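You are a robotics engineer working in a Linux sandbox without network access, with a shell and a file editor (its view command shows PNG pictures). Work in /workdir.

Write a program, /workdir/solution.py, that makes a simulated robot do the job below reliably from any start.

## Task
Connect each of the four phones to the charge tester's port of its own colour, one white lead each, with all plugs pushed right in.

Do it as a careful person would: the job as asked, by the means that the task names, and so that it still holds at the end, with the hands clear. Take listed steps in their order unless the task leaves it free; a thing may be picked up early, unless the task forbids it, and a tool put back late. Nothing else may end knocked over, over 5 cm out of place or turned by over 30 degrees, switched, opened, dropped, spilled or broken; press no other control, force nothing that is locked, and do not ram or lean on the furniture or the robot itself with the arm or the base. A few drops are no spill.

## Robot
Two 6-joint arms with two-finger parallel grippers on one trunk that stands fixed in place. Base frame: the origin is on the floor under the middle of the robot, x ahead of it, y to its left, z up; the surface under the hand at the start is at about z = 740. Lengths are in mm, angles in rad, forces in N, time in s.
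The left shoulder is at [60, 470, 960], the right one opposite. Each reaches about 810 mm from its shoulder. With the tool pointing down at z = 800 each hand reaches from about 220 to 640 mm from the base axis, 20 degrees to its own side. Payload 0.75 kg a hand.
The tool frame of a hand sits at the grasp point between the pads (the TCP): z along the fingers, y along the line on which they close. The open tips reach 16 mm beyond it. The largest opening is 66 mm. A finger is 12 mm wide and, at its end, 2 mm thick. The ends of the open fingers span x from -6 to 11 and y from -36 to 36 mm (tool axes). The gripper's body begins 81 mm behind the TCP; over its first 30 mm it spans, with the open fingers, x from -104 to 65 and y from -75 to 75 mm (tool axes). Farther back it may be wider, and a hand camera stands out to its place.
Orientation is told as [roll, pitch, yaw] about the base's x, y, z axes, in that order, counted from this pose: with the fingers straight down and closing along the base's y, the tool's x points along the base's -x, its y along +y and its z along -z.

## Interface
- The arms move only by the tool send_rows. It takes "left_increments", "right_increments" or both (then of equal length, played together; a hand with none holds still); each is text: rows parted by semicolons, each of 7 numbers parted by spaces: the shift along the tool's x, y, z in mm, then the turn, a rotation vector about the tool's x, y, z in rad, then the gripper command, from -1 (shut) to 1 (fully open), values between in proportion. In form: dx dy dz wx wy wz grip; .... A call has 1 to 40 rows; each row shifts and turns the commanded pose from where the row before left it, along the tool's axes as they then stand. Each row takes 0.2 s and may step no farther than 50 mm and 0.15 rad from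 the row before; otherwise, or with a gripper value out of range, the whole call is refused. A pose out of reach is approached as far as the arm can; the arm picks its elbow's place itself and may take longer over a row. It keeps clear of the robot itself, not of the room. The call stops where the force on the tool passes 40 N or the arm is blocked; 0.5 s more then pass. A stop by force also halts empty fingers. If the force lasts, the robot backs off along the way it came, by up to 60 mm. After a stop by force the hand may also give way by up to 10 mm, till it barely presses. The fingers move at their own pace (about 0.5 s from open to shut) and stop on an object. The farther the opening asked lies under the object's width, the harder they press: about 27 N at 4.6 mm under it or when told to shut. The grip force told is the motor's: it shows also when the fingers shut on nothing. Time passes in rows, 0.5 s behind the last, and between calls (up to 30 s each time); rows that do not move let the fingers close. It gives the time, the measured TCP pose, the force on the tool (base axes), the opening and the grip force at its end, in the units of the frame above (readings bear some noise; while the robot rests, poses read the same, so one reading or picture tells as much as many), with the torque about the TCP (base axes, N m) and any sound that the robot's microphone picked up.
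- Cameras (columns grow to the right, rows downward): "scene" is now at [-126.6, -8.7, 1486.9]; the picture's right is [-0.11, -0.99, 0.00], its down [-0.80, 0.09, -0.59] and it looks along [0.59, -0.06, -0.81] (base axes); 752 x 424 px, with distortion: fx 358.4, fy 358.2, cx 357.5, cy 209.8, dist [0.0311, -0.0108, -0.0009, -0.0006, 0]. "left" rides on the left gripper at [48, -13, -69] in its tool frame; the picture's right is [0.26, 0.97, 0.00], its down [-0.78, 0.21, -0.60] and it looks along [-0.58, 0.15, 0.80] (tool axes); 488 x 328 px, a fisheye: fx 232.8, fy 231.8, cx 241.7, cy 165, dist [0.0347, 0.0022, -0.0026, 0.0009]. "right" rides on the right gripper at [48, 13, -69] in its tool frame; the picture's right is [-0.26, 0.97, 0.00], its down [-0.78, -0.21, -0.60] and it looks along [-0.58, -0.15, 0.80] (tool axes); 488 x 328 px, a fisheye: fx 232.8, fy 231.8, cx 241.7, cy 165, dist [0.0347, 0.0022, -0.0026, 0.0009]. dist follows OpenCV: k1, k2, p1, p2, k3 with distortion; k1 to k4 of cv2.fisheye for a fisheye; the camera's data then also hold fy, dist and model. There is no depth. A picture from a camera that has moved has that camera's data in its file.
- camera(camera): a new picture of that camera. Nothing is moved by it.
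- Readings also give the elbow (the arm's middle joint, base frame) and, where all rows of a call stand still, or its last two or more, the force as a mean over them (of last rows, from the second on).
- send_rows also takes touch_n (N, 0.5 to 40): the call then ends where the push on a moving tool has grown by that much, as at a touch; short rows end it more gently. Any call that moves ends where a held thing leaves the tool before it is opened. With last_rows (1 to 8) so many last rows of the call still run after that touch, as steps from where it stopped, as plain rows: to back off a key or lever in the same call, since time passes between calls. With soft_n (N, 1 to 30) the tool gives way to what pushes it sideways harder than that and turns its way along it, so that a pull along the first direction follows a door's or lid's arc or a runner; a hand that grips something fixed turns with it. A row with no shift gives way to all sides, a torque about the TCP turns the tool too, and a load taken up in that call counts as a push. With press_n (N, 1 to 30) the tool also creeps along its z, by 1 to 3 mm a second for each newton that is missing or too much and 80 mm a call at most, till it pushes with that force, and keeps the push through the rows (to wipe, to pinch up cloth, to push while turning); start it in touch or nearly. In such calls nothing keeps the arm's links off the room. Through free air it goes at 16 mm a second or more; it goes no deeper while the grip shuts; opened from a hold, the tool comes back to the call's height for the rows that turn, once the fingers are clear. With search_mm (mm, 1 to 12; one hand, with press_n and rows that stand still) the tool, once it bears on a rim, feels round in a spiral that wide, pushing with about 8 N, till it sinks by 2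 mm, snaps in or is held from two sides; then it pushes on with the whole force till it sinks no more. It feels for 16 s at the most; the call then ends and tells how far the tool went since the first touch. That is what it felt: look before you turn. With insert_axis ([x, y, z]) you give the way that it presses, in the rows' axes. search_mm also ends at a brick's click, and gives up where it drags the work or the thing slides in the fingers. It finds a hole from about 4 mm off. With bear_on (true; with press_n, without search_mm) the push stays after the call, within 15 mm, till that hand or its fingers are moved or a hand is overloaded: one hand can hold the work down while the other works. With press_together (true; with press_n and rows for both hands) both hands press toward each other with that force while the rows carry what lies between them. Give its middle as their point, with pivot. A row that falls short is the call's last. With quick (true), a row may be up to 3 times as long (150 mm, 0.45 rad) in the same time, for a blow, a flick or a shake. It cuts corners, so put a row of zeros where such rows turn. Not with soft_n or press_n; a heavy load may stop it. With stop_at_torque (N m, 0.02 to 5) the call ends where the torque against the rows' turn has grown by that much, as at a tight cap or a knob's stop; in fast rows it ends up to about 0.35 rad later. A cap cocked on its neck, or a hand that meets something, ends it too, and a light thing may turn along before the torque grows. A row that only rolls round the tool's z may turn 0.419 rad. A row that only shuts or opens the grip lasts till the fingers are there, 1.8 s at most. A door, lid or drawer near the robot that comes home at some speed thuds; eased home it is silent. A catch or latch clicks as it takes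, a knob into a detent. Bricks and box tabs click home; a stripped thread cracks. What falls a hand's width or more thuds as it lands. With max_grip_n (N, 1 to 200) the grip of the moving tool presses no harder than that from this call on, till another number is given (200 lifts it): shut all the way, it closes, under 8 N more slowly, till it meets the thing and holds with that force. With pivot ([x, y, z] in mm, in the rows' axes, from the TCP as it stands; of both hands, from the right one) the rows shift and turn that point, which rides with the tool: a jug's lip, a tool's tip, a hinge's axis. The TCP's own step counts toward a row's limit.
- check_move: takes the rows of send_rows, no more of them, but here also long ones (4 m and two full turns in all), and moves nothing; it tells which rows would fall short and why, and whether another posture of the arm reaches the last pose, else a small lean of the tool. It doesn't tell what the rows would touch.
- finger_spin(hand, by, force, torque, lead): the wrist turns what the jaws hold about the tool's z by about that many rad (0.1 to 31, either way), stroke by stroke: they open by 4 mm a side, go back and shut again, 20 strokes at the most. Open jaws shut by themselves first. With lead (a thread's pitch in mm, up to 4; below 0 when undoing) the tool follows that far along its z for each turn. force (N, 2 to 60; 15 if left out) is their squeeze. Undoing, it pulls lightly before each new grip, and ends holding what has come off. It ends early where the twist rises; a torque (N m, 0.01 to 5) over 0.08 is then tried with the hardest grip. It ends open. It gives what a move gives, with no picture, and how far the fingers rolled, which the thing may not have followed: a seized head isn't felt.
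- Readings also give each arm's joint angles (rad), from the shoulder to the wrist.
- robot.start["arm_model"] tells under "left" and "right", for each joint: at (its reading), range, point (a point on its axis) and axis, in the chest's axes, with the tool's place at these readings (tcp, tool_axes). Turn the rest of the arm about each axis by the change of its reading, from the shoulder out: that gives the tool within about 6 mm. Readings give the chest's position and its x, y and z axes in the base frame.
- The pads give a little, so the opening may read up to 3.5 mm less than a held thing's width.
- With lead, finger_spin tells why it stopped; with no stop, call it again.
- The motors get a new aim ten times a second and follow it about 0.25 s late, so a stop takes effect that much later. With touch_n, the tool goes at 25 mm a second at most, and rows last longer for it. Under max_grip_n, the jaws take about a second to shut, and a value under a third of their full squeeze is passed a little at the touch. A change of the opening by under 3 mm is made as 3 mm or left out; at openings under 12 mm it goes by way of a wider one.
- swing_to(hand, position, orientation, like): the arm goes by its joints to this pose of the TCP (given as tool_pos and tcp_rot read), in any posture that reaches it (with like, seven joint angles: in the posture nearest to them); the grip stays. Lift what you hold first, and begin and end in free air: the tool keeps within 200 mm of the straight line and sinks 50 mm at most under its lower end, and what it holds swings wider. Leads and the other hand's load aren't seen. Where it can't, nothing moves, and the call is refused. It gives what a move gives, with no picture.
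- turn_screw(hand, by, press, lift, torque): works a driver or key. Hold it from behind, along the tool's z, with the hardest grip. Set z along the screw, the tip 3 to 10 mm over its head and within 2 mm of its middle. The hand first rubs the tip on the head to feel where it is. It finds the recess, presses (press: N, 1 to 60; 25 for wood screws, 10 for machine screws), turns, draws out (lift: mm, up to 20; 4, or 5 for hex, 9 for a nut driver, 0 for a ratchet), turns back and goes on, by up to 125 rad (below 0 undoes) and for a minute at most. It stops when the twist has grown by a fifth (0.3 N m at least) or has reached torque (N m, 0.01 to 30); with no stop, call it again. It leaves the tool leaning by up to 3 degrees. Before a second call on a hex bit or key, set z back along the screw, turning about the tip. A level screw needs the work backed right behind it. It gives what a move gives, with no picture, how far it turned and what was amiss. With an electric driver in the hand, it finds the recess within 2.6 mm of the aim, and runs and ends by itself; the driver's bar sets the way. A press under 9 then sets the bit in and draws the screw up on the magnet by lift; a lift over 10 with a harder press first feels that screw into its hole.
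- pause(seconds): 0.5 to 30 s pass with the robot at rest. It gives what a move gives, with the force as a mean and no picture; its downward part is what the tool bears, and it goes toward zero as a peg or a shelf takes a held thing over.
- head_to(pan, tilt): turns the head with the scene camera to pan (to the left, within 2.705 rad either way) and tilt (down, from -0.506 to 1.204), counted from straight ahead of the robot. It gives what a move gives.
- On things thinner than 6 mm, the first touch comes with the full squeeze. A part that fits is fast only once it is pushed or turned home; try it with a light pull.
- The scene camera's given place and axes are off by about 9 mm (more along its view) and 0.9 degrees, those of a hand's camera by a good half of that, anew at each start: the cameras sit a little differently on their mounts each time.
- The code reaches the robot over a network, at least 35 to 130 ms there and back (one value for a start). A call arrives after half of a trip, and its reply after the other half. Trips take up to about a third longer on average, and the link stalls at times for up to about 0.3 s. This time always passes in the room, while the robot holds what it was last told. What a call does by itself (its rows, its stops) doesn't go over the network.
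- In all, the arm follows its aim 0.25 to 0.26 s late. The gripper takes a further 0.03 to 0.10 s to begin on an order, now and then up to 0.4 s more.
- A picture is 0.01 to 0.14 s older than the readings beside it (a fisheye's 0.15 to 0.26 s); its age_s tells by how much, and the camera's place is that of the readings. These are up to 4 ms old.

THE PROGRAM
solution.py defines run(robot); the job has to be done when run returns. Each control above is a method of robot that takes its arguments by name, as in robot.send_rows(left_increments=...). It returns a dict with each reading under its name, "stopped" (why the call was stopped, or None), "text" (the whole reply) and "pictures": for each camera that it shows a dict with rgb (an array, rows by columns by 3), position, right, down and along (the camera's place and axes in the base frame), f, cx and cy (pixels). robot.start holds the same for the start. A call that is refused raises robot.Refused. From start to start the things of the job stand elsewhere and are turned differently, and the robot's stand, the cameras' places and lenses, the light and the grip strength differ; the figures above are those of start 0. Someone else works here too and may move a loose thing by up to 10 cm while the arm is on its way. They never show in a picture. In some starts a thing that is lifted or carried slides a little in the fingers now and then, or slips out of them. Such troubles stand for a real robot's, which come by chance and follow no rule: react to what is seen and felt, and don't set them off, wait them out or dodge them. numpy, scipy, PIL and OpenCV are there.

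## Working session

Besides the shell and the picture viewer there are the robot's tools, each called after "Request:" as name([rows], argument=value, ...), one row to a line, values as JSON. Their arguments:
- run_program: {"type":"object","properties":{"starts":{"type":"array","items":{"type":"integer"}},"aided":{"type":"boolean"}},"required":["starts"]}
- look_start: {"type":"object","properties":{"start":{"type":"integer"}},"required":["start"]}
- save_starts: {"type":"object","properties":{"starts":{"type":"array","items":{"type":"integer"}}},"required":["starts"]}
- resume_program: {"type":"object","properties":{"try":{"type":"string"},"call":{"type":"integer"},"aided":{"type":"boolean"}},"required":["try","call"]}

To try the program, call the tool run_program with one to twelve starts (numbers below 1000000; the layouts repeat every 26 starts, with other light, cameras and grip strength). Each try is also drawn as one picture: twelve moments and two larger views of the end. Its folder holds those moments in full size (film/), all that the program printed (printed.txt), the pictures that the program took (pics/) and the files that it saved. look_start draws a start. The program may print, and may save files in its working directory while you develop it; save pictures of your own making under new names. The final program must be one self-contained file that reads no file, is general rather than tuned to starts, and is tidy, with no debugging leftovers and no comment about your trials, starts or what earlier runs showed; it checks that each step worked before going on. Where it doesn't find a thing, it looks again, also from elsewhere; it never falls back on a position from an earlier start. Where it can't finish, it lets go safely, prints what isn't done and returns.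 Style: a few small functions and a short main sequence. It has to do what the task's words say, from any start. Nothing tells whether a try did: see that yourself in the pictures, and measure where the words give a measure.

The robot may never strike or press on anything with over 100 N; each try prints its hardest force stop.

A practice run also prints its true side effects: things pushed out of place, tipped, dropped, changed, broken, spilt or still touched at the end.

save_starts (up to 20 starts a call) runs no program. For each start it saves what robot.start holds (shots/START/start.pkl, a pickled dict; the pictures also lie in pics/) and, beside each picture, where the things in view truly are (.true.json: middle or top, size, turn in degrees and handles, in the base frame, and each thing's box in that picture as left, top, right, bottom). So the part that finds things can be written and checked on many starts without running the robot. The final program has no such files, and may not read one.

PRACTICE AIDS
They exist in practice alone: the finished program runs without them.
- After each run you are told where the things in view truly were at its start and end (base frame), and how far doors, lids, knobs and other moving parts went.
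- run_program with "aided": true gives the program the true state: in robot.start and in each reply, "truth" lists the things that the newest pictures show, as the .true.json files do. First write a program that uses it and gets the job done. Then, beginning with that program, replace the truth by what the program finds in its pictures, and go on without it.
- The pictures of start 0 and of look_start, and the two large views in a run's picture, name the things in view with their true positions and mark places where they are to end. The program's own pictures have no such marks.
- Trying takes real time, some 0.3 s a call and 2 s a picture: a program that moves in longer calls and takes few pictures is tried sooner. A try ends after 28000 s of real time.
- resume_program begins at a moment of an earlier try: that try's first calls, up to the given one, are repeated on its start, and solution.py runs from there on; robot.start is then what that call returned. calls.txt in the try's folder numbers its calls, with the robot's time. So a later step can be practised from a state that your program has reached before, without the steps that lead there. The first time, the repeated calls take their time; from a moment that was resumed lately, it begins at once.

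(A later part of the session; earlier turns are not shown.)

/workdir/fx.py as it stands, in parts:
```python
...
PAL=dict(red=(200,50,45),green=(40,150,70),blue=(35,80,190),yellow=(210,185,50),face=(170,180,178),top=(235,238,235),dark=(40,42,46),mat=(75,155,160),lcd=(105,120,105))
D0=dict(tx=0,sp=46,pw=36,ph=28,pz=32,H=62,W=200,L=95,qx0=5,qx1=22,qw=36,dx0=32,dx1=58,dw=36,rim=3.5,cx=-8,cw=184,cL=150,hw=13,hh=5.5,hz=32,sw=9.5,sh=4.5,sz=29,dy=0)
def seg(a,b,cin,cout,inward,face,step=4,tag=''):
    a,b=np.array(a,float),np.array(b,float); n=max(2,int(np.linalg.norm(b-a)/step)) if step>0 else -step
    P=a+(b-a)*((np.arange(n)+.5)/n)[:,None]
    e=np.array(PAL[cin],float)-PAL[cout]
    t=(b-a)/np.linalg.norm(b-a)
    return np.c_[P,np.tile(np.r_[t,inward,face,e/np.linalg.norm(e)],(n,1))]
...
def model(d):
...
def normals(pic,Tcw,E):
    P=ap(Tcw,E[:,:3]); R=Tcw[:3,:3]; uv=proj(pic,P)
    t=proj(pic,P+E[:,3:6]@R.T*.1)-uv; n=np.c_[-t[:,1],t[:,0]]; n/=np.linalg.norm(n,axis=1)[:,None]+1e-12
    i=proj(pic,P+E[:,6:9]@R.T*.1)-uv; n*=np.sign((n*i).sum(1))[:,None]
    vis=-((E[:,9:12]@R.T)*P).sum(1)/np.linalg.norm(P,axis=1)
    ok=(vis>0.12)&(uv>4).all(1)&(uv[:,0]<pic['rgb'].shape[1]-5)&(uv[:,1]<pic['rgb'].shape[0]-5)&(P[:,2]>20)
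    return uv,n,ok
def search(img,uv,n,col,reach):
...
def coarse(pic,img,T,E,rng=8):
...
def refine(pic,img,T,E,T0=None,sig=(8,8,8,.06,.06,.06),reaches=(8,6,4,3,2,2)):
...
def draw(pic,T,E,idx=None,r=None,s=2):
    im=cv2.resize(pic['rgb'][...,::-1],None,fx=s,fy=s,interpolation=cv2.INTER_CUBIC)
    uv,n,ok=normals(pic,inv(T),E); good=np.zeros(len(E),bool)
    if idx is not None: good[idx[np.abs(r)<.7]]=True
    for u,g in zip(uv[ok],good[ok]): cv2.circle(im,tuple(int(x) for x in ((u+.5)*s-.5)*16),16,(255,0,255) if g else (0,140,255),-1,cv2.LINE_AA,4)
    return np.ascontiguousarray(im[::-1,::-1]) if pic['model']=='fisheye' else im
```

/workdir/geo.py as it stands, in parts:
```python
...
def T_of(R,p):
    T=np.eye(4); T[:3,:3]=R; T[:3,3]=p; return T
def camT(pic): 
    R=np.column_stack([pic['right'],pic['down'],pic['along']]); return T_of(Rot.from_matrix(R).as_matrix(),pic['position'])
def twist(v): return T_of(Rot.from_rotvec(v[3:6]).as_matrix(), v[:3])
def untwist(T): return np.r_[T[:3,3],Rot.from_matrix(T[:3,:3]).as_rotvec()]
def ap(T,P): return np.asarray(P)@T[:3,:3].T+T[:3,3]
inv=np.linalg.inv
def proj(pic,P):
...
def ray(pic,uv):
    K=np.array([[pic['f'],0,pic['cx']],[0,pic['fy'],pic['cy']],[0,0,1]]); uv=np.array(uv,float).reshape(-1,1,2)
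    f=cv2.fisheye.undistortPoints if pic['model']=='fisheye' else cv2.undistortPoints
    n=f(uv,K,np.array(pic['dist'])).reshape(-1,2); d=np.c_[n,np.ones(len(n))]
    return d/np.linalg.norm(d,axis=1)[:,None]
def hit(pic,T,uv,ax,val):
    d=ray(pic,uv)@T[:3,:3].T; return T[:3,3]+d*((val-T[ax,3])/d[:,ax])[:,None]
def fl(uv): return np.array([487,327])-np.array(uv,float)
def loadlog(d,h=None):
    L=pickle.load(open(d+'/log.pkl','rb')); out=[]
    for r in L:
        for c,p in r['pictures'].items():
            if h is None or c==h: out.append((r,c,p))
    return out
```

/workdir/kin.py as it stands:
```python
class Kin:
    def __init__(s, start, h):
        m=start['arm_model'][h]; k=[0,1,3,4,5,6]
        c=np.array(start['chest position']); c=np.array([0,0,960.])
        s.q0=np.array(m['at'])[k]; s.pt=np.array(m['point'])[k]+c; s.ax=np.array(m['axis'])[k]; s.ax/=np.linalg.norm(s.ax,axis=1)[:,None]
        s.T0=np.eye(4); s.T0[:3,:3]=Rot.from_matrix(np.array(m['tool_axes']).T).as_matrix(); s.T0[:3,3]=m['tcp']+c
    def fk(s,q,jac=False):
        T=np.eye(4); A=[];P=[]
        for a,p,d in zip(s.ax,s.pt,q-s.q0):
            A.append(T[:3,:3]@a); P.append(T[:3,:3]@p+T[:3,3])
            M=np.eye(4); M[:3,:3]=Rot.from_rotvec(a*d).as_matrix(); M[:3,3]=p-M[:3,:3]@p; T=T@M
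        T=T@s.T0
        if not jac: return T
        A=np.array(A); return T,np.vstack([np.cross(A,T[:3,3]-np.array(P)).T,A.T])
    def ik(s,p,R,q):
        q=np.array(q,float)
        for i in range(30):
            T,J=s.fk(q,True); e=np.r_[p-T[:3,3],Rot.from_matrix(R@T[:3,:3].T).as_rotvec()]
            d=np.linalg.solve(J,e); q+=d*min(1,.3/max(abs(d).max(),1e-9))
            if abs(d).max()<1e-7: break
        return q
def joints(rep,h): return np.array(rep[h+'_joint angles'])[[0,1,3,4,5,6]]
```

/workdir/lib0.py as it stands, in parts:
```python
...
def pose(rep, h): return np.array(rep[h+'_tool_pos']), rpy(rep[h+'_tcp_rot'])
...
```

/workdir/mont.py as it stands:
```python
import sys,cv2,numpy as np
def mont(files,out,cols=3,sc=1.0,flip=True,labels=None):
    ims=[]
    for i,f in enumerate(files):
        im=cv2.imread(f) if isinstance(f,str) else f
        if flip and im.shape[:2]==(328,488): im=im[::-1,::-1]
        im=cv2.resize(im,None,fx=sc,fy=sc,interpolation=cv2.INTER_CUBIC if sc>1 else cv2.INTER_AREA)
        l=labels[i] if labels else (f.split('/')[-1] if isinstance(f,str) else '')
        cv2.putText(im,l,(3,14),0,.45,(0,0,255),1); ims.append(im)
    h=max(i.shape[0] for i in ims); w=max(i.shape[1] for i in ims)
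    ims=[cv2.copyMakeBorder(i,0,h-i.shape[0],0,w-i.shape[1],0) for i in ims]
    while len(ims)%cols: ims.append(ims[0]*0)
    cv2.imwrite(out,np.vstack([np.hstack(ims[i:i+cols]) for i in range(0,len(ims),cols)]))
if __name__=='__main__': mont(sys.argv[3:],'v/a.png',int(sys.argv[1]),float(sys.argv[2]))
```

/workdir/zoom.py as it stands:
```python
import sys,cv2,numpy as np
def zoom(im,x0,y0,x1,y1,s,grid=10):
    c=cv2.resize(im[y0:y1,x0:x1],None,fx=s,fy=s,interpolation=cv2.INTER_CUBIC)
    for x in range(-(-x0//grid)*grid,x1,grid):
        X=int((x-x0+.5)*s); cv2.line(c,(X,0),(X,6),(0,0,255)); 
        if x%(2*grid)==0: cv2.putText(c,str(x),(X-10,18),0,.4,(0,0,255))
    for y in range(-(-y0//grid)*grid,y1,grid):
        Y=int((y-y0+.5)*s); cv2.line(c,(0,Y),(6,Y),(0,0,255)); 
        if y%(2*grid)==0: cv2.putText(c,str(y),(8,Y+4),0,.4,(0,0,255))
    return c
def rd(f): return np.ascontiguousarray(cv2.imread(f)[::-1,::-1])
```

```bash
cd /workdir; cat > t3.py <<'E'
from geo import *
exec(open('lib0.py').read()); exec(open('kin.py').read())
np.set_printoptions(precision=1)
d='runs/006_start0'; h='right'
L=pickle.load(open(d+'/log.pkl','rb')); S=pickle.load(open(d+'/start.pkl','rb'))
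K=Kin(S,h); q=None
for r in L[1:64]:
    if h+'_tool_pos' not in r: print('pic'); continue
    qr=joints(r,h); p,R=pose(r,h); qc=K.ik(*r['cmd'][1:],qr); T,J=K.fk(qr,True)
    if q is None: q=qc
    J[:3]/=1000; tau=J.T@np.r_[r[h+'_force'],r[h+'_ft_torque']]
    print(r['t'],'c',((qc-q)*1e3).round().astype(int),'m',((qr-q)*1e3).round().astype(int),p,T[:3,3]-p,'tau',tau, r['chest position'])
print(r['text'])
E
python3 t3.py
```

```text
9.5 c [0 0 0 0 0 0] m [ 5 -6  1 -5  9  3] [418.6 -29.5 823.2] [-0.1 -0.   0.3] tau [-0.2  0.6  1.9  0.3  1.3  0. ] [-0.1, 0.0, 960.0]
10.3 c [0 0 0 0 0 0] m [ 5 -6  1 -5  9  3] [418.7 -29.4 823.3] [-0.2 -0.1  0.2] tau [-0.4  0.2  1.8  0.2  1.4  0. ] [-0.1, 0.0, 960.0]
11.0 c [0 0 0 0 0 0] m [ 5 -4 -1 -5  9  3] [418.8 -29.3 823.3] [-0.2  0.1 -0.3] tau [-0.5  0.2  1.5  0.1  1.1 -0. ] [-0.1, 0.0, 960.0]
12.0 c [4 0 0 0 0 0] m [ 5 -4 -1 -5  9  6] [418.7 -29.1 823.2] [-0.1 -0.1 -0.2] tau [-0.7  0.2  1.7  0.1  1.3  0. ] [-0.1, 0.0, 960.0]
13.0 c [8 0 0 0 0 0] m [ 7 -4 -1 -5  9  3] [418.5 -28.7 823.3] [-0.7  0.2 -0.3] tau [-0.5 -0.   1.5  0.   1.2 -0.1] [-0.1, 0.0, 960.0]
13.9 c [12  0  0  0  0  0] m [10 -4 -3 -5  9  3] [416.9 -27.  823.4] [-0.1  0.1  0.3] tau [-0.5 -0.5  0.5 -0.1  0.6 -0. ] [-0.1, 0.0, 960.0]
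14.9 c [16  0  0  0  0  0] m [14 -4 -3 -5  9  3] [415.4 -25.9 823.2] [-0.4  0.4  0.5] tau [ 0.   0.4  0.9  0.1  0.5 -0. ] [-0.1, 0.0, 960.0]
15.9 c [20  0  0  0  0  0] m [17 -2 -3 -5  9  3] [413.8 -24.6 823.3] [-0.3 -0.  -0.8] tau [-0.  -0.1  0.8  0.1  0.6 -0. ] [-0.1, 0.0, 960.0]
pic
17.9 c [24  0  0  0  0  0] m [26 -2 -4 -5  9 -1] [409.6 -21.1 823. ] [ 0.  -0.1 -0.2] tau [-0.2  0.2  0.7  0.1  0.5  0. ] [-0.1, 0.0, 960.0]
18.8 c [18  0  0  0  0  0] m [19 -2 -4 -5  9 -1] [412.8 -23.4 823.1] [-0.  -0.3 -0.3] tau [-0.2 -0.2  0.5 -0.   0.5 -0. ] [-0.1, 0.0, 960.0]
19.8 c [12  0  0  0  0  0] m [14 -2 -4 -5  9  1] [415.1 -25.2 823. ] [-0.1 -0.2 -0.2] tau [-0.2 -0.3  0.2 -0.   0.3 -0. ] [-0.1, 0.0, 960.0]
20.8 c [6 0 0 0 0 0] m [ 8 -2 -4 -5  9  1] [417.6 -27.3 823.1] [ 0.1 -0.3 -0.3] tau [ 0.5 -0.7  0.4  0.1  0.5 -0. ] [-0.1, 0.0, 960.0]
21.7 c [0 0 0 0 0 0] m [ 3 -2 -4 -5  9  1] [420.4 -29.4 822.7] [-0.5  0.   0.1] tau [ 0.1 -0.2  0.6  0.   0.5 -0. ] [-0.1, 0.0, 960.0]
22.7 c [-10   0   0   0   0   0] m [-9 -2 -3 -5  7 -1] [425.7 -33.9 822.8] [-0.6  0.3 -0.2] tau [ 0.2 -0.9 -0.7 -0.1 -0.1  0. ] [-0.1, 0.0, 960.0]
pic
24.7 c [-20   0   0   0   0   0] m [-23  -2  -3  -3   7  -3] [431.3 -39.2 822.6] [-0.4  0.5 -0.2] tau [-0.2  0.5  1.3  0.1  0.7  0. ] [-0.1, 0.0, 960.0]
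25.7 c [-10   0   0   0   0   0] m [-13  -2  -4  -3  10  -3] [426.5 -35.2 822.5] [ 0.  -0.1  0.2] tau [-0.5  0.3  1.2  0.   0.8 -0. ] [-0.1, 0.0, 960.0]
26.6 c [0 0 0 0 0 0] m [-4 -1 -4 -2 10 -1] [422.5 -32.1 822.5] [-0.1  0.  -0.4] tau [-1.2 -0.1  0.8 -0.2  0.7  0. ] [-0.1, 0.0, 960.0]
27.6 c [0 4 0 0 0 0] m [-4 -1 -4 -2 10 -1] [422.5 -32.  822.5] [-0.1 -0.1 -0.4] tau [-0.8 -0.1  1.  -0.1  0.9  0. ] [-0.1, 0.0, 960.0]
28.6 c [0 8 0 0 0 0] m [-4 -1 -4 -2  9 -3] [422.5 -31.2 822.1] [-0.  -0.7 -0. ] tau [-0.3  0.4  1.6  0.2  1.   0. ] [-0.1, 0.0, 960.0]
29.5 c [ 0 12  0  0  0  0] m [-4  3 -6 -3  7 -3] [422.6 -31.5 820.8] [ 0.1  0.  -0.2] tau [-0.5 -0.7 -0.  -0.1  0.4  0. ] [-0.1, 0.0, 960.0]
30.5 c [ 0 16  0  0  0  0] m [-4  3  1 -7 -2  1] [422.4 -31.6 819.1] [ 0.2 -0.2 -0.2] tau [ 0.5 -1.  -0.9  0.  -0.3  0. ] [-0.1, 0.0, 960.0]
31.5 c [ 0 20  0  0  0  0] m [-4 12  1 -3  7 -1] [421.  -33.9 813.8] [-0.1 -0.5 -0.5] tau [-0.5  0.   1.4  0.   1.  -0. ] [-0.1, 0.0, 960.0]
pic
33.5 c [ 0 24  0  0  0  0] m [-2 22 -3 -5 10  3] [420.  -35.2 808.2] [0.  0.6 0.8] tau [-0.6  0.3  1.7  0.1  1.2  0. ] [-0.1, 0.0, 960.0]
34.4 c [ 0 18  0  0  0  0] m [-2 24 -4 -5 10  3] [419.8 -34.1 809.2] [ 0.2 -0.4 -1. ] tau [0.4 0.1 0.1 0.2 0.1 0. ] [-0.1, 0.0, 960.0]
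35.4 c [ 0 12  0  0  0  0] m [-2 24 -4 -5 10  3] [419.7 -34.1 809.4] [ 0.3 -0.4 -1.2] tau [-0.1  0.3  0.5  0.1  0.2 -0. ] [-0.1, 0.0, 960.0]
36.4 c [0 6 0 0 0 0] m [-2 22 -6 -5 10  3] [419.8 -33.9 809.6] [0.7 0.2 0.3] tau [-0.   0.9  0.8  0.2  0.3  0. ] [-0.1, 0.0, 960.0]
37.3 c [0 0 0 0 0 0] m [ 0 22 -8 -2  9 -3] [420.3 -32.4 810. ] [-0.7  0.2  0.4] tau [ 0.9 -0.5 -1.9 -0.1 -1.2 -0. ] [-0.1, 0.0, 960.0]
38.3 c [  0 -10   0   0   0   0] m [ 0 22 -8 -3  9 -1] [420.6 -32.4 810.3] [-0.8  0.2  0.1] tau [ 0.4  0.5 -1.   0.  -1.   0. ] [-0.1, 0.0, 960.0]
pic
40.3 c [  0 -20   0   0   0   0] m [ 0  3 -3 -3  5  3] [421.2 -31.1 819.4] [-0.6  0.7  0.3] tau [-0.3  1.   0.3 -0.  -0.2  0. ] [-0.1, 0.0, 960.0]
41.3 c [  0 -10   0   0   0   0] m [ 0  3 -3 -3  7  1] [421.  -31.4 819.5] [-0.5  0.6  0.1] tau [ 0.6 -0.4 -0.9 -0.  -0.5 -0. ] [-0.1, 0.0, 960.0]
42.2 c [0 0 0 0 0 0] m [ 0  3 -3 -7  5  6] [421.6 -31.2 819.7] [-0.4  0.6  0.2] tau [-0.1 -0.1 -0.4 -0.1 -0.2 -0. ] [-0.1, 0.0, 960.0]
43.2 c [0 0 4 0 0 0] m [ 0  3 -1 -7  5  1] [421.3 -31.5 819.2] [-0.5  0.3  0.1] tau [-0.2 -0.1 -0.2 -0.1 -0.1 -0. ] [-0.1, 0.0, 960.0]
44.2 c [0 0 8 0 0 0] m [ 0  3  3 -7  5  1] [420.5 -32.9 817.6] [-0.4  0.7  0.5] tau [ 0.5 -0.8 -1.3 -0.1 -0.7 -0. ] [-0.1, 0.0, 960.0]
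45.1 c [ 0  0 12  0  0  0] m [ 0  3  8 -7  5  1] [420.  -33.8 816.7] [-0.7  0.2 -0.2] tau [ 0.6 -1.1 -1.5 -0.2 -0.8 -0. ] [-0.1, 0.0, 960.0]
46.1 c [ 0  0 16  0  0  0] m [ 0  3 11 -7  5  1] [419.  -34.7 815.2] [-0.2  0.3  0.4] tau [ 0.2 -0.8 -1.4 -0.2 -0.7 -0. ] [-0.1, 0.0, 960.0]
47.1 c [ 0  0 20  0  0  0] m [ 0  3 11 -5  5  1] [418.9 -34.9 815. ] [-0.4  0.6  0.5] tau [ 0.4 -0.6 -1.  -0.1 -0.6 -0. ] [-0.1, 0.0, 960.0]
pic
49.1 c [ 0  0 24  0  0  0] m [ 0  3 22 -7 12  3] [416.9 -39.3 811.7] [-0.4  0.6  0.4] tau [-0.9  0.6  1.5 -0.   0.9 -0. ] [-0.1, 0.0, 960.0]
50.0 c [ 0  0 18  0  0  0] m [ 0  3 22 -7  7  4] [417.1 -38.1 812. ] [-0.3  0.3  0.2] tau [ 0.2 -0.5 -0.2  0.   0.1  0. ] [-0.1, 0.0, 960.0]
51.0 c [ 0  0 12  0  0  0] m [ 0  3 13 -7 12  4] [418.1 -36.6 814.3] [-0.   0.3  0.5] tau [-0.3  1.   1.8  0.1  0.9 -0.1] [-0.1, 0.0, 960.0]
52.0 c [0 0 6 0 0 0] m [ 0  3 10 -7  7  3] [419.  -34.8 815.3] [-0.1  0.3  0.6] tau [-0.   0.1  0.5  0.   0.4 -0. ] [-0.1, 0.0, 960.0]
52.9 c [0 0 0 0 0 0] m [ 0  3  8 -7  7  1] [419.3 -34.2 816.1] [-0.1  0.2  0.4] tau [-0.3  0.6  1.4  0.2  0.9  0. ] [-0.1, 0.0, 960.0]
53.9 c [  0   0 -10   0   0   0] m [  0   3 -10  -5  10  -3] [421.8 -29.9 821.3] [-0.   0.3  0.6] tau [-0.7  0.4  1.4 -0.   1.  -0. ] [-0.1, 0.0, 960.0]
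pic
55.9 c [  0   0 -20   0   0   0] m [  0   3 -31  -7  10  -1] [425.3 -24.8 828. ] [0.2 0.6 0.7] tau [-0.1 -0.4 -0.5 -0.2 -0.3 -0.1] [-0.1, 0.0, 960.0]
56.9 c [  0   0 -10   0   0   0] m [  0   3 -20  -9   9   3] [423.9 -27.2 824.8] [0.1 0.2 0.5] tau [ 0.4 -0.9 -1.2 -0.1 -0.6 -0. ] [-0.1, 0.0, 960.0]
57.8 c [0 0 0 0 0 0] m [  0   5  -8 -10   9   4] [422.2 -30.5 821.1] [-0.2  0.  -0.6] tau [-0.4 -1.2 -1.5 -0.3 -0.6  0. ] [-0.1, 0.0, 960.0]
58.8 c [0 0 0 4 0 0] m [  0   5  -8 -10  10   4] [422.  -30.7 821. ] [-0.   0.1 -0.6] tau [-0.1  0.   0.6  0.   0.4 -0. ] [-0.1, 0.0, 960.0]
59.8 c [0 0 0 8 0 0] m [ 0  5 -8  3  9  3] [420.3 -29.6 820.3] [-0.1 -0.2 -0.7] tau [ 0.2 -0.8 -1.  -0.1 -0.4  0. ] [-0.1, 0.0, 960.0]
60.7 c [ 0  0  0 12  0  0] m [ 0  5 -8  3  9  3] [420.2 -29.7 820.1] [ 0.  -0.1 -0.5] tau [ 0.1 -0.5 -0.7 -0.1 -0.3  0. ] [-0.1, 0.0, 960.0]
61.7 c [ 0  0  0 16  0  0] m [ 0  5 -6  3  9  3] [420.1 -29.7 819.9] [-0.2 -0.7 -0.9] tau [ 0.2  0.1 -0.2 -0.  -0.1 -0. ] [-0.1, 0.0, 960.0]
62.7 c [ 0  0  0 20  0  0] m [ 0  5 -6 16  9  1] [418.4 -29.7 819.1] [-0.3 -0.  -0.9] tau [-0.2  0.8  1.4  0.2  0.7  0. ] [-0.1, 0.0, 960.0]
pic
64.7 c [ 0  0  0 24  0  0] m [ 0  5 -6 19  7  1] [418.1 -29.2 818.8] [-0.3  0.  -0.8] tau [-0.   0.1  0.2 -0.   0.2 -0. ] [-0.1, 0.0, 960.0]
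65.6 c [ 0  0  0 18  0  0] m [ 0  5 -6 16 10  1] [418.5 -29.7 819. ] [-0.5 -0.2 -0.8] tau [-0.2  0.5  1.2  0.2  0.7  0. ] [-0.1, 0.0, 960.0]
66.6 c [ 0  0  0 12  0  0] m [ 0  5 -8 12 10 -3] [418.9 -29.7 819.2] [ 0.   0.1 -0.2] tau [-0.3  0.2  0.7  0.1  0.5  0.1] [-0.1, 0.0, 960.0]
67.6 c [0 0 0 6 0 0] m [ 0  5 -8 12 10 -6] [419.3 -29.9 819. ] [-0.4  0.3  0. ] tau [0.1 1.  1.6 0.3 0.8 0. ] [-0.1, 0.0, 960.0]
68.5 c [0 0 0 0 0 0] m [ 0  5 -8 -3 10 -1] [421.4 -31.1 820.2] [-0.4  0.8 -0.2] tau [ 0.1 -0.7 -0.7 -0.  -0.2  0.1] [-0.1, 0.0, 960.0]
69.5 c [  0   0   0 -10   0   0] m [ 0  5 -8 -5 10 -4] [421.8 -31.2 820.3] [-0.5  0.8 -0.2] tau [-0.3 -0.4  0.2  0.   0.3  0.1] [-0.1, 0.0, 960.0]
t: 69.5
left_tool_pos: [328.2, 329.1, 899.0]
left_tcp_rot: [-0.009, -0.434, 0.004]
left_force: [0.5, 0.5, -0.9]
left_ft_torque: [0.02, 0.01, 0.0]
left_width: 66.0
left_gripper_force: 0.1
left_joint angles: [0.648, -0.211, 0.0, 2.449, -0.457, 0.595, 0.99]
left_elbow: [56.0, 472.8, 1266.1]
right_tool_pos: [421.8, -31.2, 820.3]
right_tcp_rot: [-0.012, -0.44, 0.005]
right_force: [-0.7, -1.5, 1.2]
right_ft_torque: [0.02, 0.06, -0.06]
right_width: 46.0
right_gripper_force: 0.0
right_joint angles: [1.011, 0.77, 0.0, 1.26, -0.471, 0.93, 1.257]
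right_elbow: [194.0, -257.0, 1134.0]
right joints allow a turn about the tool's z of: [1.745, -4.189]
chest position: [-0.1, 0.0, 960.0]
chest axes: [[1.0, 0.0, 0.0], [0.0, 1.0, 0.0], [0.0, 0.0, 1.0]]
head pan, tilt: [-0.108, 0.939]
```

```bash
cd /workdir; sed -i 's/^D0=.*/D0=dict(tx=0,sp=46,pw=37.3,ph=27.2,pz=32.1,H=62.1,W=200,L=109,qx0=4.6,qx1=26.1,qw=36.9,dx0=37.7,dx1=67.7,dw=36.6,rim=3.7,cx=-5.4,cw=184,cL=150,hw=13,hh=5.3,hz=32,sw=9.3,sh=4.2,sz=29,dy=0)/' fx.py; sed -i "/'face','mat'/d" fx.py
cat > t4.py <<'E'
from fx import *
exec(open('lib0.py').read()); exec(open('kin.py').read())
from scipy.optimize import least_squares
F=T_of(np.eye(3),[478,-25,740]); E=model(D0)
for d in ('runs/006_start0','runs/006_start4'):
  L=pickle.load(open(d+'/log.pkl','rb')); S=pickle.load(open(d+'/start.pkl','rb'))
  for h in ('right','left'):
    K=Kin(S,h); Mt=inv(T_of(*pose(S,h)[::-1]))@camT(S['pictures'][h]); print(d,h,'mount',Mt[:3,3])
    rows=[]; q=np.array([1,.77,1.26,-.47,.93,1.25]); dl=np.eye(4)
    for r in L:
        if h not in r['pictures']: continue
        p=r['pictures'][h]; Tr=camT(p); Tt=Tr@inv(Mt); q=K.ik(Tt[:3,3],Tt[:3,:3],q); im=p['rgb'].astype(np.float32)
        T=coarse(p,im,inv(F)@Tr@dl,E,10 if not rows else 4); T,idx,tgt,nn,res,H=refine(p,im,T,E); dl=inv(Tr)@F@T
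        rows.append((q,Tr,F@T,H,len(res)))
    def pred(x,q):
        T,J=K.fk(q,True); g=J[2]/500
        T2,J=K.fk(q+x[:6],True)
        return T2@Mt@twist(x[6:12])
    def f(x):
        return np.concatenate([untwist(inv(pred(x,q))@Tw)*[1,1,1,200,200,200] for q,Tr,Tw,H,n in rows]+[x[:6]*5,x[6:9]*.2,x[9:12]*50])
    s=least_squares(f,np.zeros(12),loss='soft_l1',f_scale=.5); print('joint off deg',np.degrees(s.x[:6]),'mount',s.x[6:9],np.degrees(s.x[9:]))
    R=[]
    for q,Tr,Tw,H,n in rows:
        P=pred(s.x,q); tip=ap(inv(Mt),[0,0,14]); R.append(np.r_[ap(Tw,tip)-ap(P,tip),np.degrees(Rot.from_matrix(Tw[:3,:3]@P[:3,:3].T).as_rotvec()),n])
    R=np.array(R); print(R if d[-1]=='0' and h=='right' else (np.std(R,0),np.abs(R).max(0)))
E
python3 t4.py; python3 -c "
from zoom import *
from mont import mont
D='runs/005_start0/pics/'
mont([zoom(rd(D+f+'_right.png'),150,150,350,240,4.5) for f in ('027','029','032','034','036','042')],'v/a.png',2)
"
```

```text
runs/006_start0 right mount [ 48.2   14.27 -69.4 ]
joint off deg [-0.22 -0.16 -0.32 -0.39  1.32 -3.53] mount [ 0.4  -0.33  2.95] [ 0.43 -0.24 -0.25]
[[ -0.38  -0.18   0.21  -0.01   0.05  -0.02 388.  ]
 [ -0.2   -0.14   0.2    0.02   0.05  -0.01 392.  ]
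 [ -0.17   0.47   0.09  -0.02   0.07  -0.03 414.  ]
 [ -0.26   0.12   0.02  -0.04  -0.07  -0.04 324.  ]
 [ -0.28  -0.02  -0.48  -0.01   0.08  -0.   377.  ]
 [ -0.15   0.1    0.21  -0.02   0.03  -0.02 342.  ]
 [ -0.24  -0.06  -0.02  -0.04   0.08  -0.04 445.  ]
 [ -0.19  -0.14   0.25  -0.02   0.07  -0.01 362.  ]
 [ -0.79   0.29  -0.07   0.05   0.11  -0.03 408.  ]
 [ -0.4    0.55   0.11   0.1    0.08  -0.04 351.  ]
 [ -0.28   0.05  -0.02  -0.     0.05  -0.01 401.  ]
 [ -0.31   0.03   0.19  -0.04   0.08  -0.03 368.  ]
 [ -0.34  -0.07   0.11   0.03   0.05  -0.01 365.  ]
 [  0.05  -0.17  -0.11  -0.    -0.11   0.01 228.  ]
 [  0.09  -0.47  -0.     0.03  -0.1    0.01 229.  ]
 [  0.22   0.36   0.03   0.08  -0.1    0.06 231.  ]
 [  1.41   1.     0.61   0.31  -0.46   0.08 238.  ]
 [  0.4   -0.16  -0.07   0.01  -0.1    0.07 226.  ]
 [  0.21  -0.12   0.09   0.05  -0.08   0.07 219.  ]
 [ -0.5   -0.09  -0.57  -0.09   0.09   0.62 218.  ]
 [ -0.21  -0.51  -0.03   0.08   0.08  -0.02 183.  ]
 [  0.78  -0.51   0.11   0.06  -0.11   0.08 144.  ]
 [  0.18  -0.59  -0.56  -0.07  -0.05  -0.03 213.  ]
 [  1.27  -0.46   0.85  -0.09   0.1    0.07 346.  ]
 [ -0.76  -0.92  -0.54   0.12   0.3   -0.01 465.  ]
 [  0.5    0.16  -0.05  -0.11  -0.21   0.09 431.  ]
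 [ -0.05  -0.38   0.28  -0.04   0.26  -0.09 502.  ]
 [  0.93   0.27   0.57  -0.14   0.15  -0.04 407.  ]
 [  0.74   0.71   0.11  -0.1   -0.12  -0.04 323.  ]
 [  0.69  -0.21  -0.09  -0.12  -0.17   0.04 512.  ]
 [  0.54   0.33  -0.11  -0.14  -0.04  -0.11 161.  ]
 [ -0.16   0.03  -1.33  -0.03  -0.26  -0.12 176.  ]]
runs/006_start0 left mount [ 48.01 -12.72 -70.61]
joint off deg [ 0.36  0.43  0.07 -1.84 -0.03 -6.85] mount [ 0.72 -0.82  7.73] [-0.18  0.22  0.18]
(array([  0.57,   0.97,   0.65,   1.17,   0.14,   0.11, 108.92]), array([  2.73,   5.1 ,   2.07,   6.67,   0.45,   0.18, 539.  ]))
runs/006_start4 right mount [ 49.23  13.67 -69.65]
joint off deg [-1.22 -0.72  0.54  4.13 -0.72 -6.74] mount [-5.14  1.87  8.62] [-0.41 -0.19 -0.06]
(array([ 0.66,  0.33,  0.28,  0.06,  0.1 ,  0.07, 79.09]), array([  1.89,   0.93,   0.74,   0.17,   0.32,   0.16, 453.  ]))
runs/006_start4 left mount [ 48.15 -12.62 -70.72]
joint off deg [-1.   -0.08  0.42  3.15 -0.74  3.62] mount [ 3.25 -2.45  1.52] [-0.39  0.49  0.13]
(array([ 0.42,  0.37,  0.44,  0.12,  0.09,  0.09, 98.55]), array([  1.31,   1.02,   1.03,   0.38,   0.27,   0.26, 614.  ]))
```

View /workdir/v/a.png

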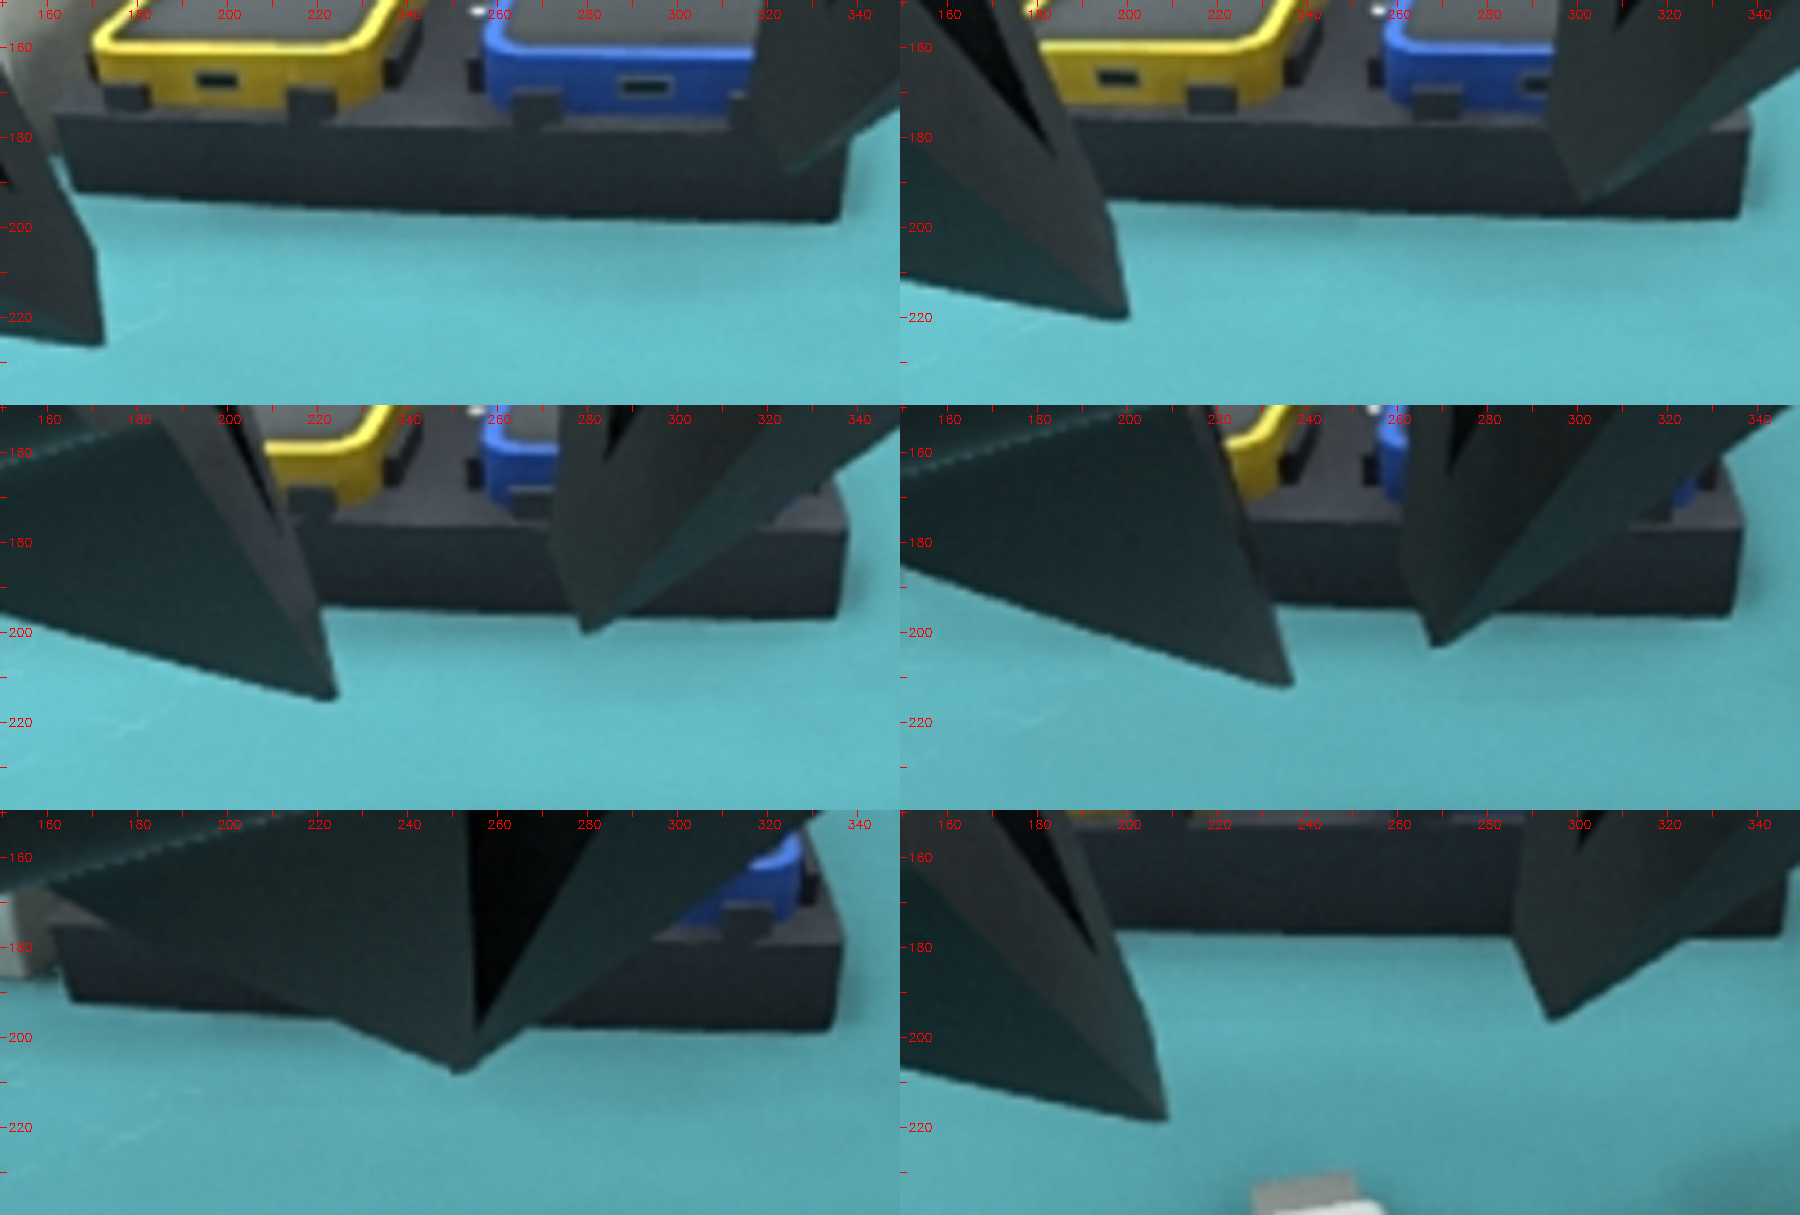

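```bash
cd /workdir; cat > t5.py <<'E'
from fx import *
exec(open('lib0.py').read())
from scipy.optimize import least_squares
from zoom import *
from mont import mont
L=pickle.load(open('runs/006_start4/log.pkl','rb'))
for h in ('right','left'):
    o=[]
    for a,b in zip(L,L[1:]):
        if h+'_tool_pos' in a and h in b['pictures'] and np.allclose(a['cmd'][1],b['cmd'][1]): o.append((inv(T_of(*pose(a,h)[::-1]))@camT(b['pictures'][h]))[:3].ravel())
    print(h,len(o)); print(np.array(o).mean(0).reshape(3,4).round(4) if o else '')
L=loadlog('runs/005_start0'); p=L[9][2]
def mount(s):
    R=np.array([[-.26*s,.97,0],[-.78,-.21*s,-.6],[-.58,-.15*s,.8]]).T
    return T_of(Rot.from_matrix(R).as_matrix(),[48,13*s,-69])
M=mount(1)
A=[(33,172.5,226.3),(21.5,200.3,220.3),(11.5,224.5,215),(6.5,237,212),(-33,324.5,187.5),(-21.5,301.5,194.3),(-11.5,280,200),(-6.5,269,203.3)]
B=[(33,170,204),(21.5,196.5,198),(-33,316.5,170),(-21.5,294,176),(-11.5,272,182),(-6.5,260.5,185)]
for A in (A,B):
    A=np.array(A)
    f=lambda x:(proj(p,ap(inv(M@twist(np.r_[0,0,0,0,0,x[4]])),x[:3]+np.outer(A[:,0]+np.sign(A[:,0])*x[3],Y)))-fl(A[:,1:])).ravel()
    s=least_squares(f,[0,0,16,0,0]); print(s.x,s.fun)
D='runs/005_start0/pics/'
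mont([zoom(rd(D+f+'_right.png'),0,0,488,240,2) for f in ('027','042','032','034')],'v/a.png',2)
E
python3 t5.py
```

```text
right 0

left 0

[ 8.99 -0.07 17.34  0.34  0.01] [-0.43 -0.17 -0.03 -0.08  0.03  0.32  0.52  0.29 -0.4   0.04 -0.18  0.04  0.04 -0.34  0.36 -0.1 ]
[ 0.67 -0.02 14.51 -0.44 -0.  ] [ 0.21 -0.1  -0.31 -0.42 -0.34 -0.56  0.44 -0.3   0.12  0.5  -0.11  0.85]
```

View /workdir/v/a.png

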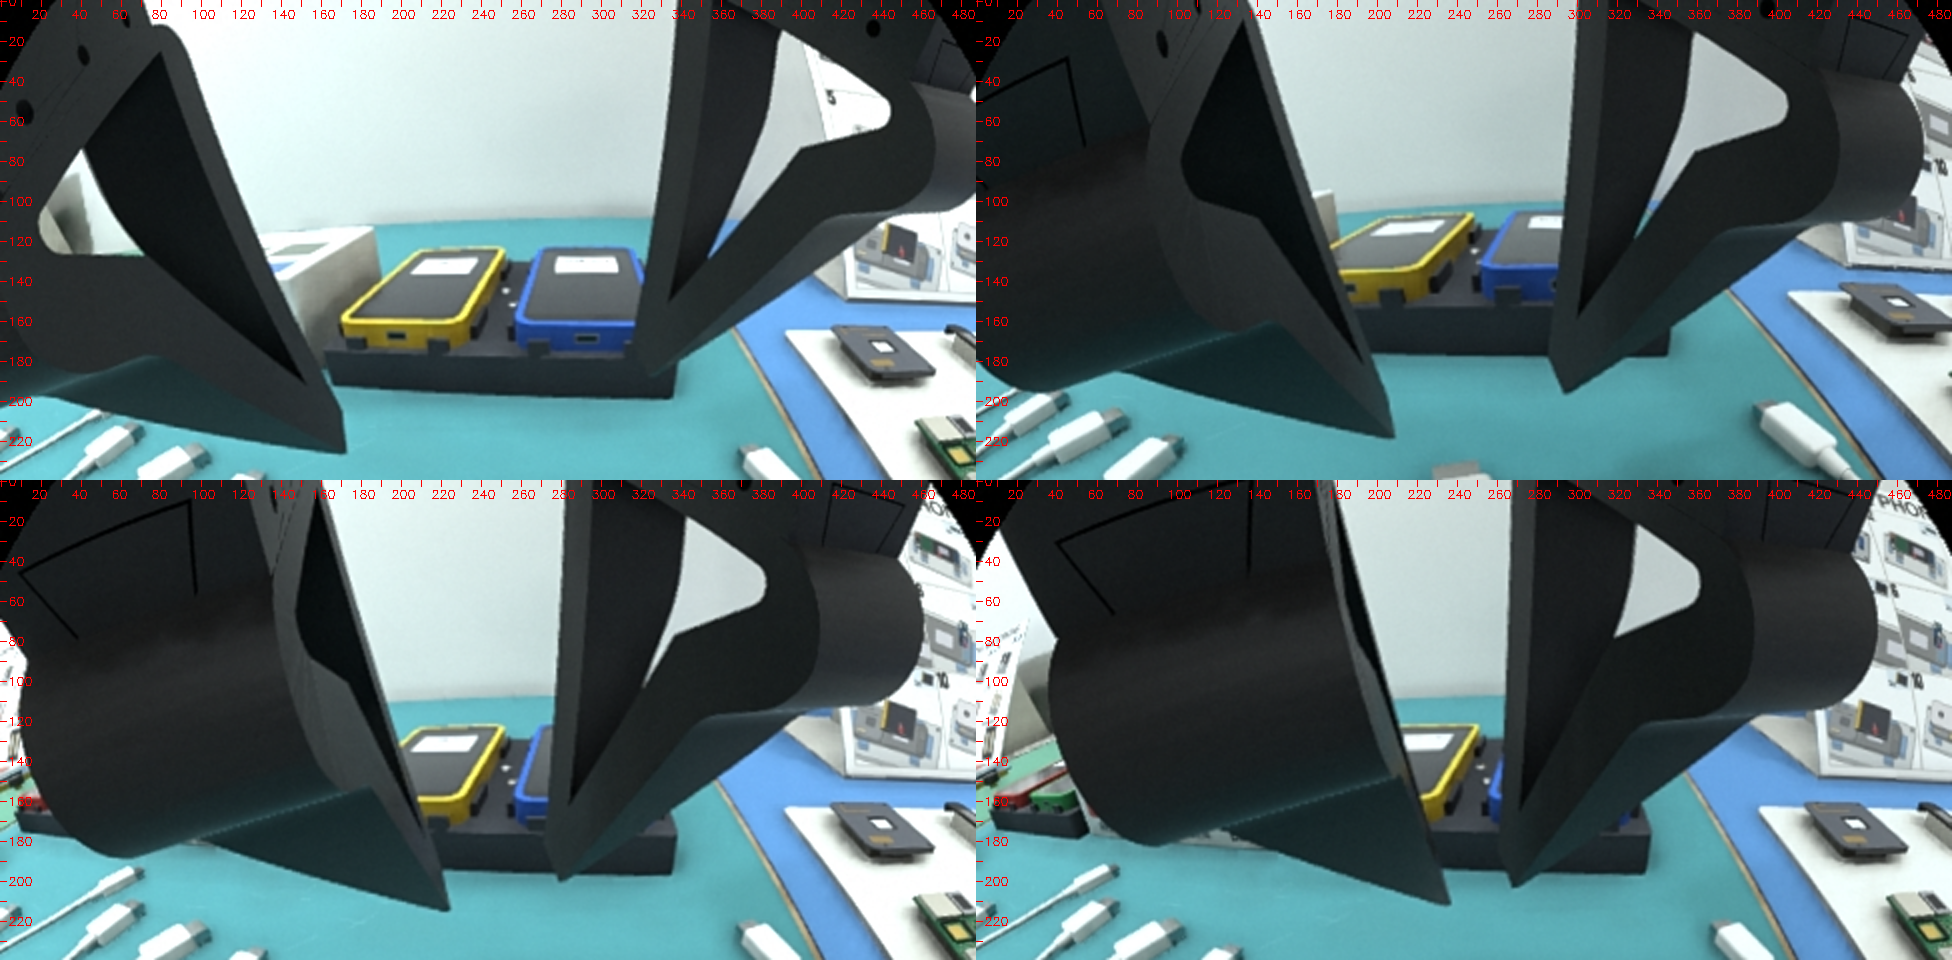

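```bash
cd /workdir; cat > t6.py <<'E'
from fx import *
from mont import mont
def mount(s):
    R=np.array([[-.26*s,.97,0],[-.78,-.21*s,-.6],[-.58,-.15*s,.8]]).T
    return T_of(Rot.from_matrix(R).as_matrix(),[48,13*s,-69])
PAL['light']=(110,170,170)
def fing(d,w):
    E=[]
    for s in (1,-1):
        y=s*(w/2+d['g']); A=np.array([d['xa'],y,d['za']]); B=np.array([d['xb'],y,d['zb']])
        f=np.array([d['fx'],s*d['fy'],-1]); r=np.array([d['rx'],s*d['ry'],-1]); A2=A+s*Y*d['t']
        E+=[seg(B+2*f,B+48*f,'dark','light',X+s*Y,X,-24),seg(A+(B-A)*.15,A+(B-A)*.85,'dark','light',-Z+s*Y,-Z,-6),seg(A2+2*r,A2+30*r,'dark','light',-X-s*Y*.0,-Z,-16)]
    E=np.vstack(E); E[:,9:12]=np.array([48,0,-69])-E[:,:3]; E[:,9:12]/=np.linalg.norm(E[:,9:12],axis=1)[:,None]
    return E
if __name__=='__main__':
    L=loadlog('runs/005_start0'); p=L[9][2]; M=mount(1)
    print(hit(p,M,fl([[95,35],[130,112]]),1,33),hit(p,M,fl([[340,0],[328,90]]),1,-33))
    from scipy.optimize import least_squares
    def f(x):
        o=[]
        for y,uv in ((33,(60,205)),(-33,(390,137)),(18,(130,201)),(-18,(360,150))):
            A=np.array([9,y,17.3]); r=np.array([x[0],np.sign(y)*x[1],-1]); n=np.cross(A-M[:3,3],r); o.append(M[:3,:3]@ray(p,fl(uv))[0]@n/np.linalg.norm(n)*232)
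        return o
    s=least_squares(f,[0,.5]); print(s.x,s.fun)
    d=dict(g=0,xa=9,za=17.3,xb=0,zb=16,fx=-.1,fy=0,rx=s.x[0],ry=s.x[1],t=0); keys=list(d)
    P=[(L[i][2],w,0,M) for i,w in ((9,66),(10,43),(14,36),(11,23),(0,66),(3,66))]; Ms=[M]
    for st in range(26):
        S=pickle.load(open(f'shots/{st}/start.pkl','rb'))
        for h,sg in (('right',1),('left',-1)):
            if st or sg<0: P.append((S['pictures'][h],66,len(Ms),mount(sg))); Ms.append(mount(sg))
    M0=list(Ms); sig=np.array([2,2,4,.006,.006,.006])
    for reach in (12,12,8,8,6,4,3,2,2):
        obs=[]
        for p,w,i,_ in P:
            E=fing(d,w); im=p['rgb'].astype(np.float32); uv,n,ok=normals(p,inv(Ms[i]),E); idx=np.where(ok)[0]
            off,sc=search(im,uv[idx],n[idx],E[idx,12:15],reach); g=sc>12; idx=idx[g]; obs.append((idx,uv[idx]+off[g,None]*n[idx],n[idx]))
        for it in range(4):
            n=len(keys); H=np.eye(n+6*len(Ms))*1e-1; b=np.zeros(len(H)); rr=[]
            for i in range(len(Ms)):
                k=slice(n+6*i,n+6*i+6); H[k,k]+=np.diag(1/sig**2); b[k]-=untwist(inv(M0[i])@Ms[i])/sig**2
            for (p,w,i,_),(idx,tgt,nn) in zip(P,obs):
                E=fing(d,w); Ti=inv(Ms[i]); Q=ap(Ti,E[idx,:3]); u=proj(p,Q); r=((tgt-u)*nn).sum(1); J=np.zeros((len(r),len(H))); rr.append(np.median(abs(r)))
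                for j,e in enumerate(np.eye(6)): J[:,n+6*i+j]=((proj(p,ap(inv(twist(e*1e-4)),Q))-u)*nn).sum(1)/1e-4
                for j,k in enumerate(keys): J[:,j]=((proj(p,ap(Ti,fing({**d,k:d[k]+1e-4},w)[idx,:3]))-u)*nn).sum(1)/1e-4
                wt=1/(1+(r/(reach/5))**2)**2/(reach/3)**2; H+=J.T@(J*wt[:,None]); b+=J.T@(wt*r)
            s=np.linalg.solve(H,b)
            for j,k in enumerate(keys): d[k]+=s[j]
            Ms=[T@twist(s[n+6*i:n+6*i+6]) for i,T in enumerate(Ms)]
    print({k:round(float(v),3) for k,v in d.items()}); print(np.array(rr))
    D=np.array([untwist(inv(a)@b) for a,b in zip(M0,Ms)]); D[:,3:]*=57.3; print(D[[0,1,8,9]],D.mean(0),D.std(0),D[::2].mean(0))
    mont([draw(P[k][0],Ms[P[k][2]],fing(d,P[k][1]),s=1.2) for k in (0,2,3,6,9,12)],'v/a.png',3)
E
python3 t6.py
```

```text
[[ -5.23  33.   -53.88]
 [ -7.74  33.   -28.25]] [[-14.6  -33.   -53.39]
 [ -9.58 -33.   -21.9 ]]
[-0.12  1.27] [-2.2  -1.91  1.88  0.88]
{'g': 0.087, 'xa': 9.815, 'za': 14.445, 'xb': 0.017, 'zb': 14.482, 'fx': -0.345, 'fy': 0.093, 'rx': 0.211, 'ry': 0.409, 't': 2.149}
[0.07 0.12 0.09 0.15 0.1  0.08 0.13 0.11 0.1  0.09 0.1  0.17 0.08 0.1  0.11 0.07 0.08 0.12 0.1  0.08 0.08 0.07 0.06 0.07 0.08 0.1  0.08 0.1  0.17 0.08 0.16 0.11 0.1
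 0.1  0.12 0.09 0.13 0.1  0.1  0.07 0.13 0.12 0.12 0.09 0.08 0.1  0.08 0.09 0.1  0.14 0.2  0.12 0.13 0.09 0.09 0.1  0.16]
[[ 0.42  1.27 -2.75  0.2  -0.29  0.35]
 [ 1.23 -0.5   1.82  0.21  0.2  -0.17]
 [ 0.21 -0.39 -3.49  0.06 -0.02 -0.04]
 [ 1.27 -2.23 -0.97  0.08  0.44  0.3 ]] [ 0.33 -0.07 -0.19 -0.01  0.06  0.02] [1.68 1.75 3.58 0.16 0.16 0.21] [ 0.66  0.24 -0.45  0.01  0.04 -0.  ]
```

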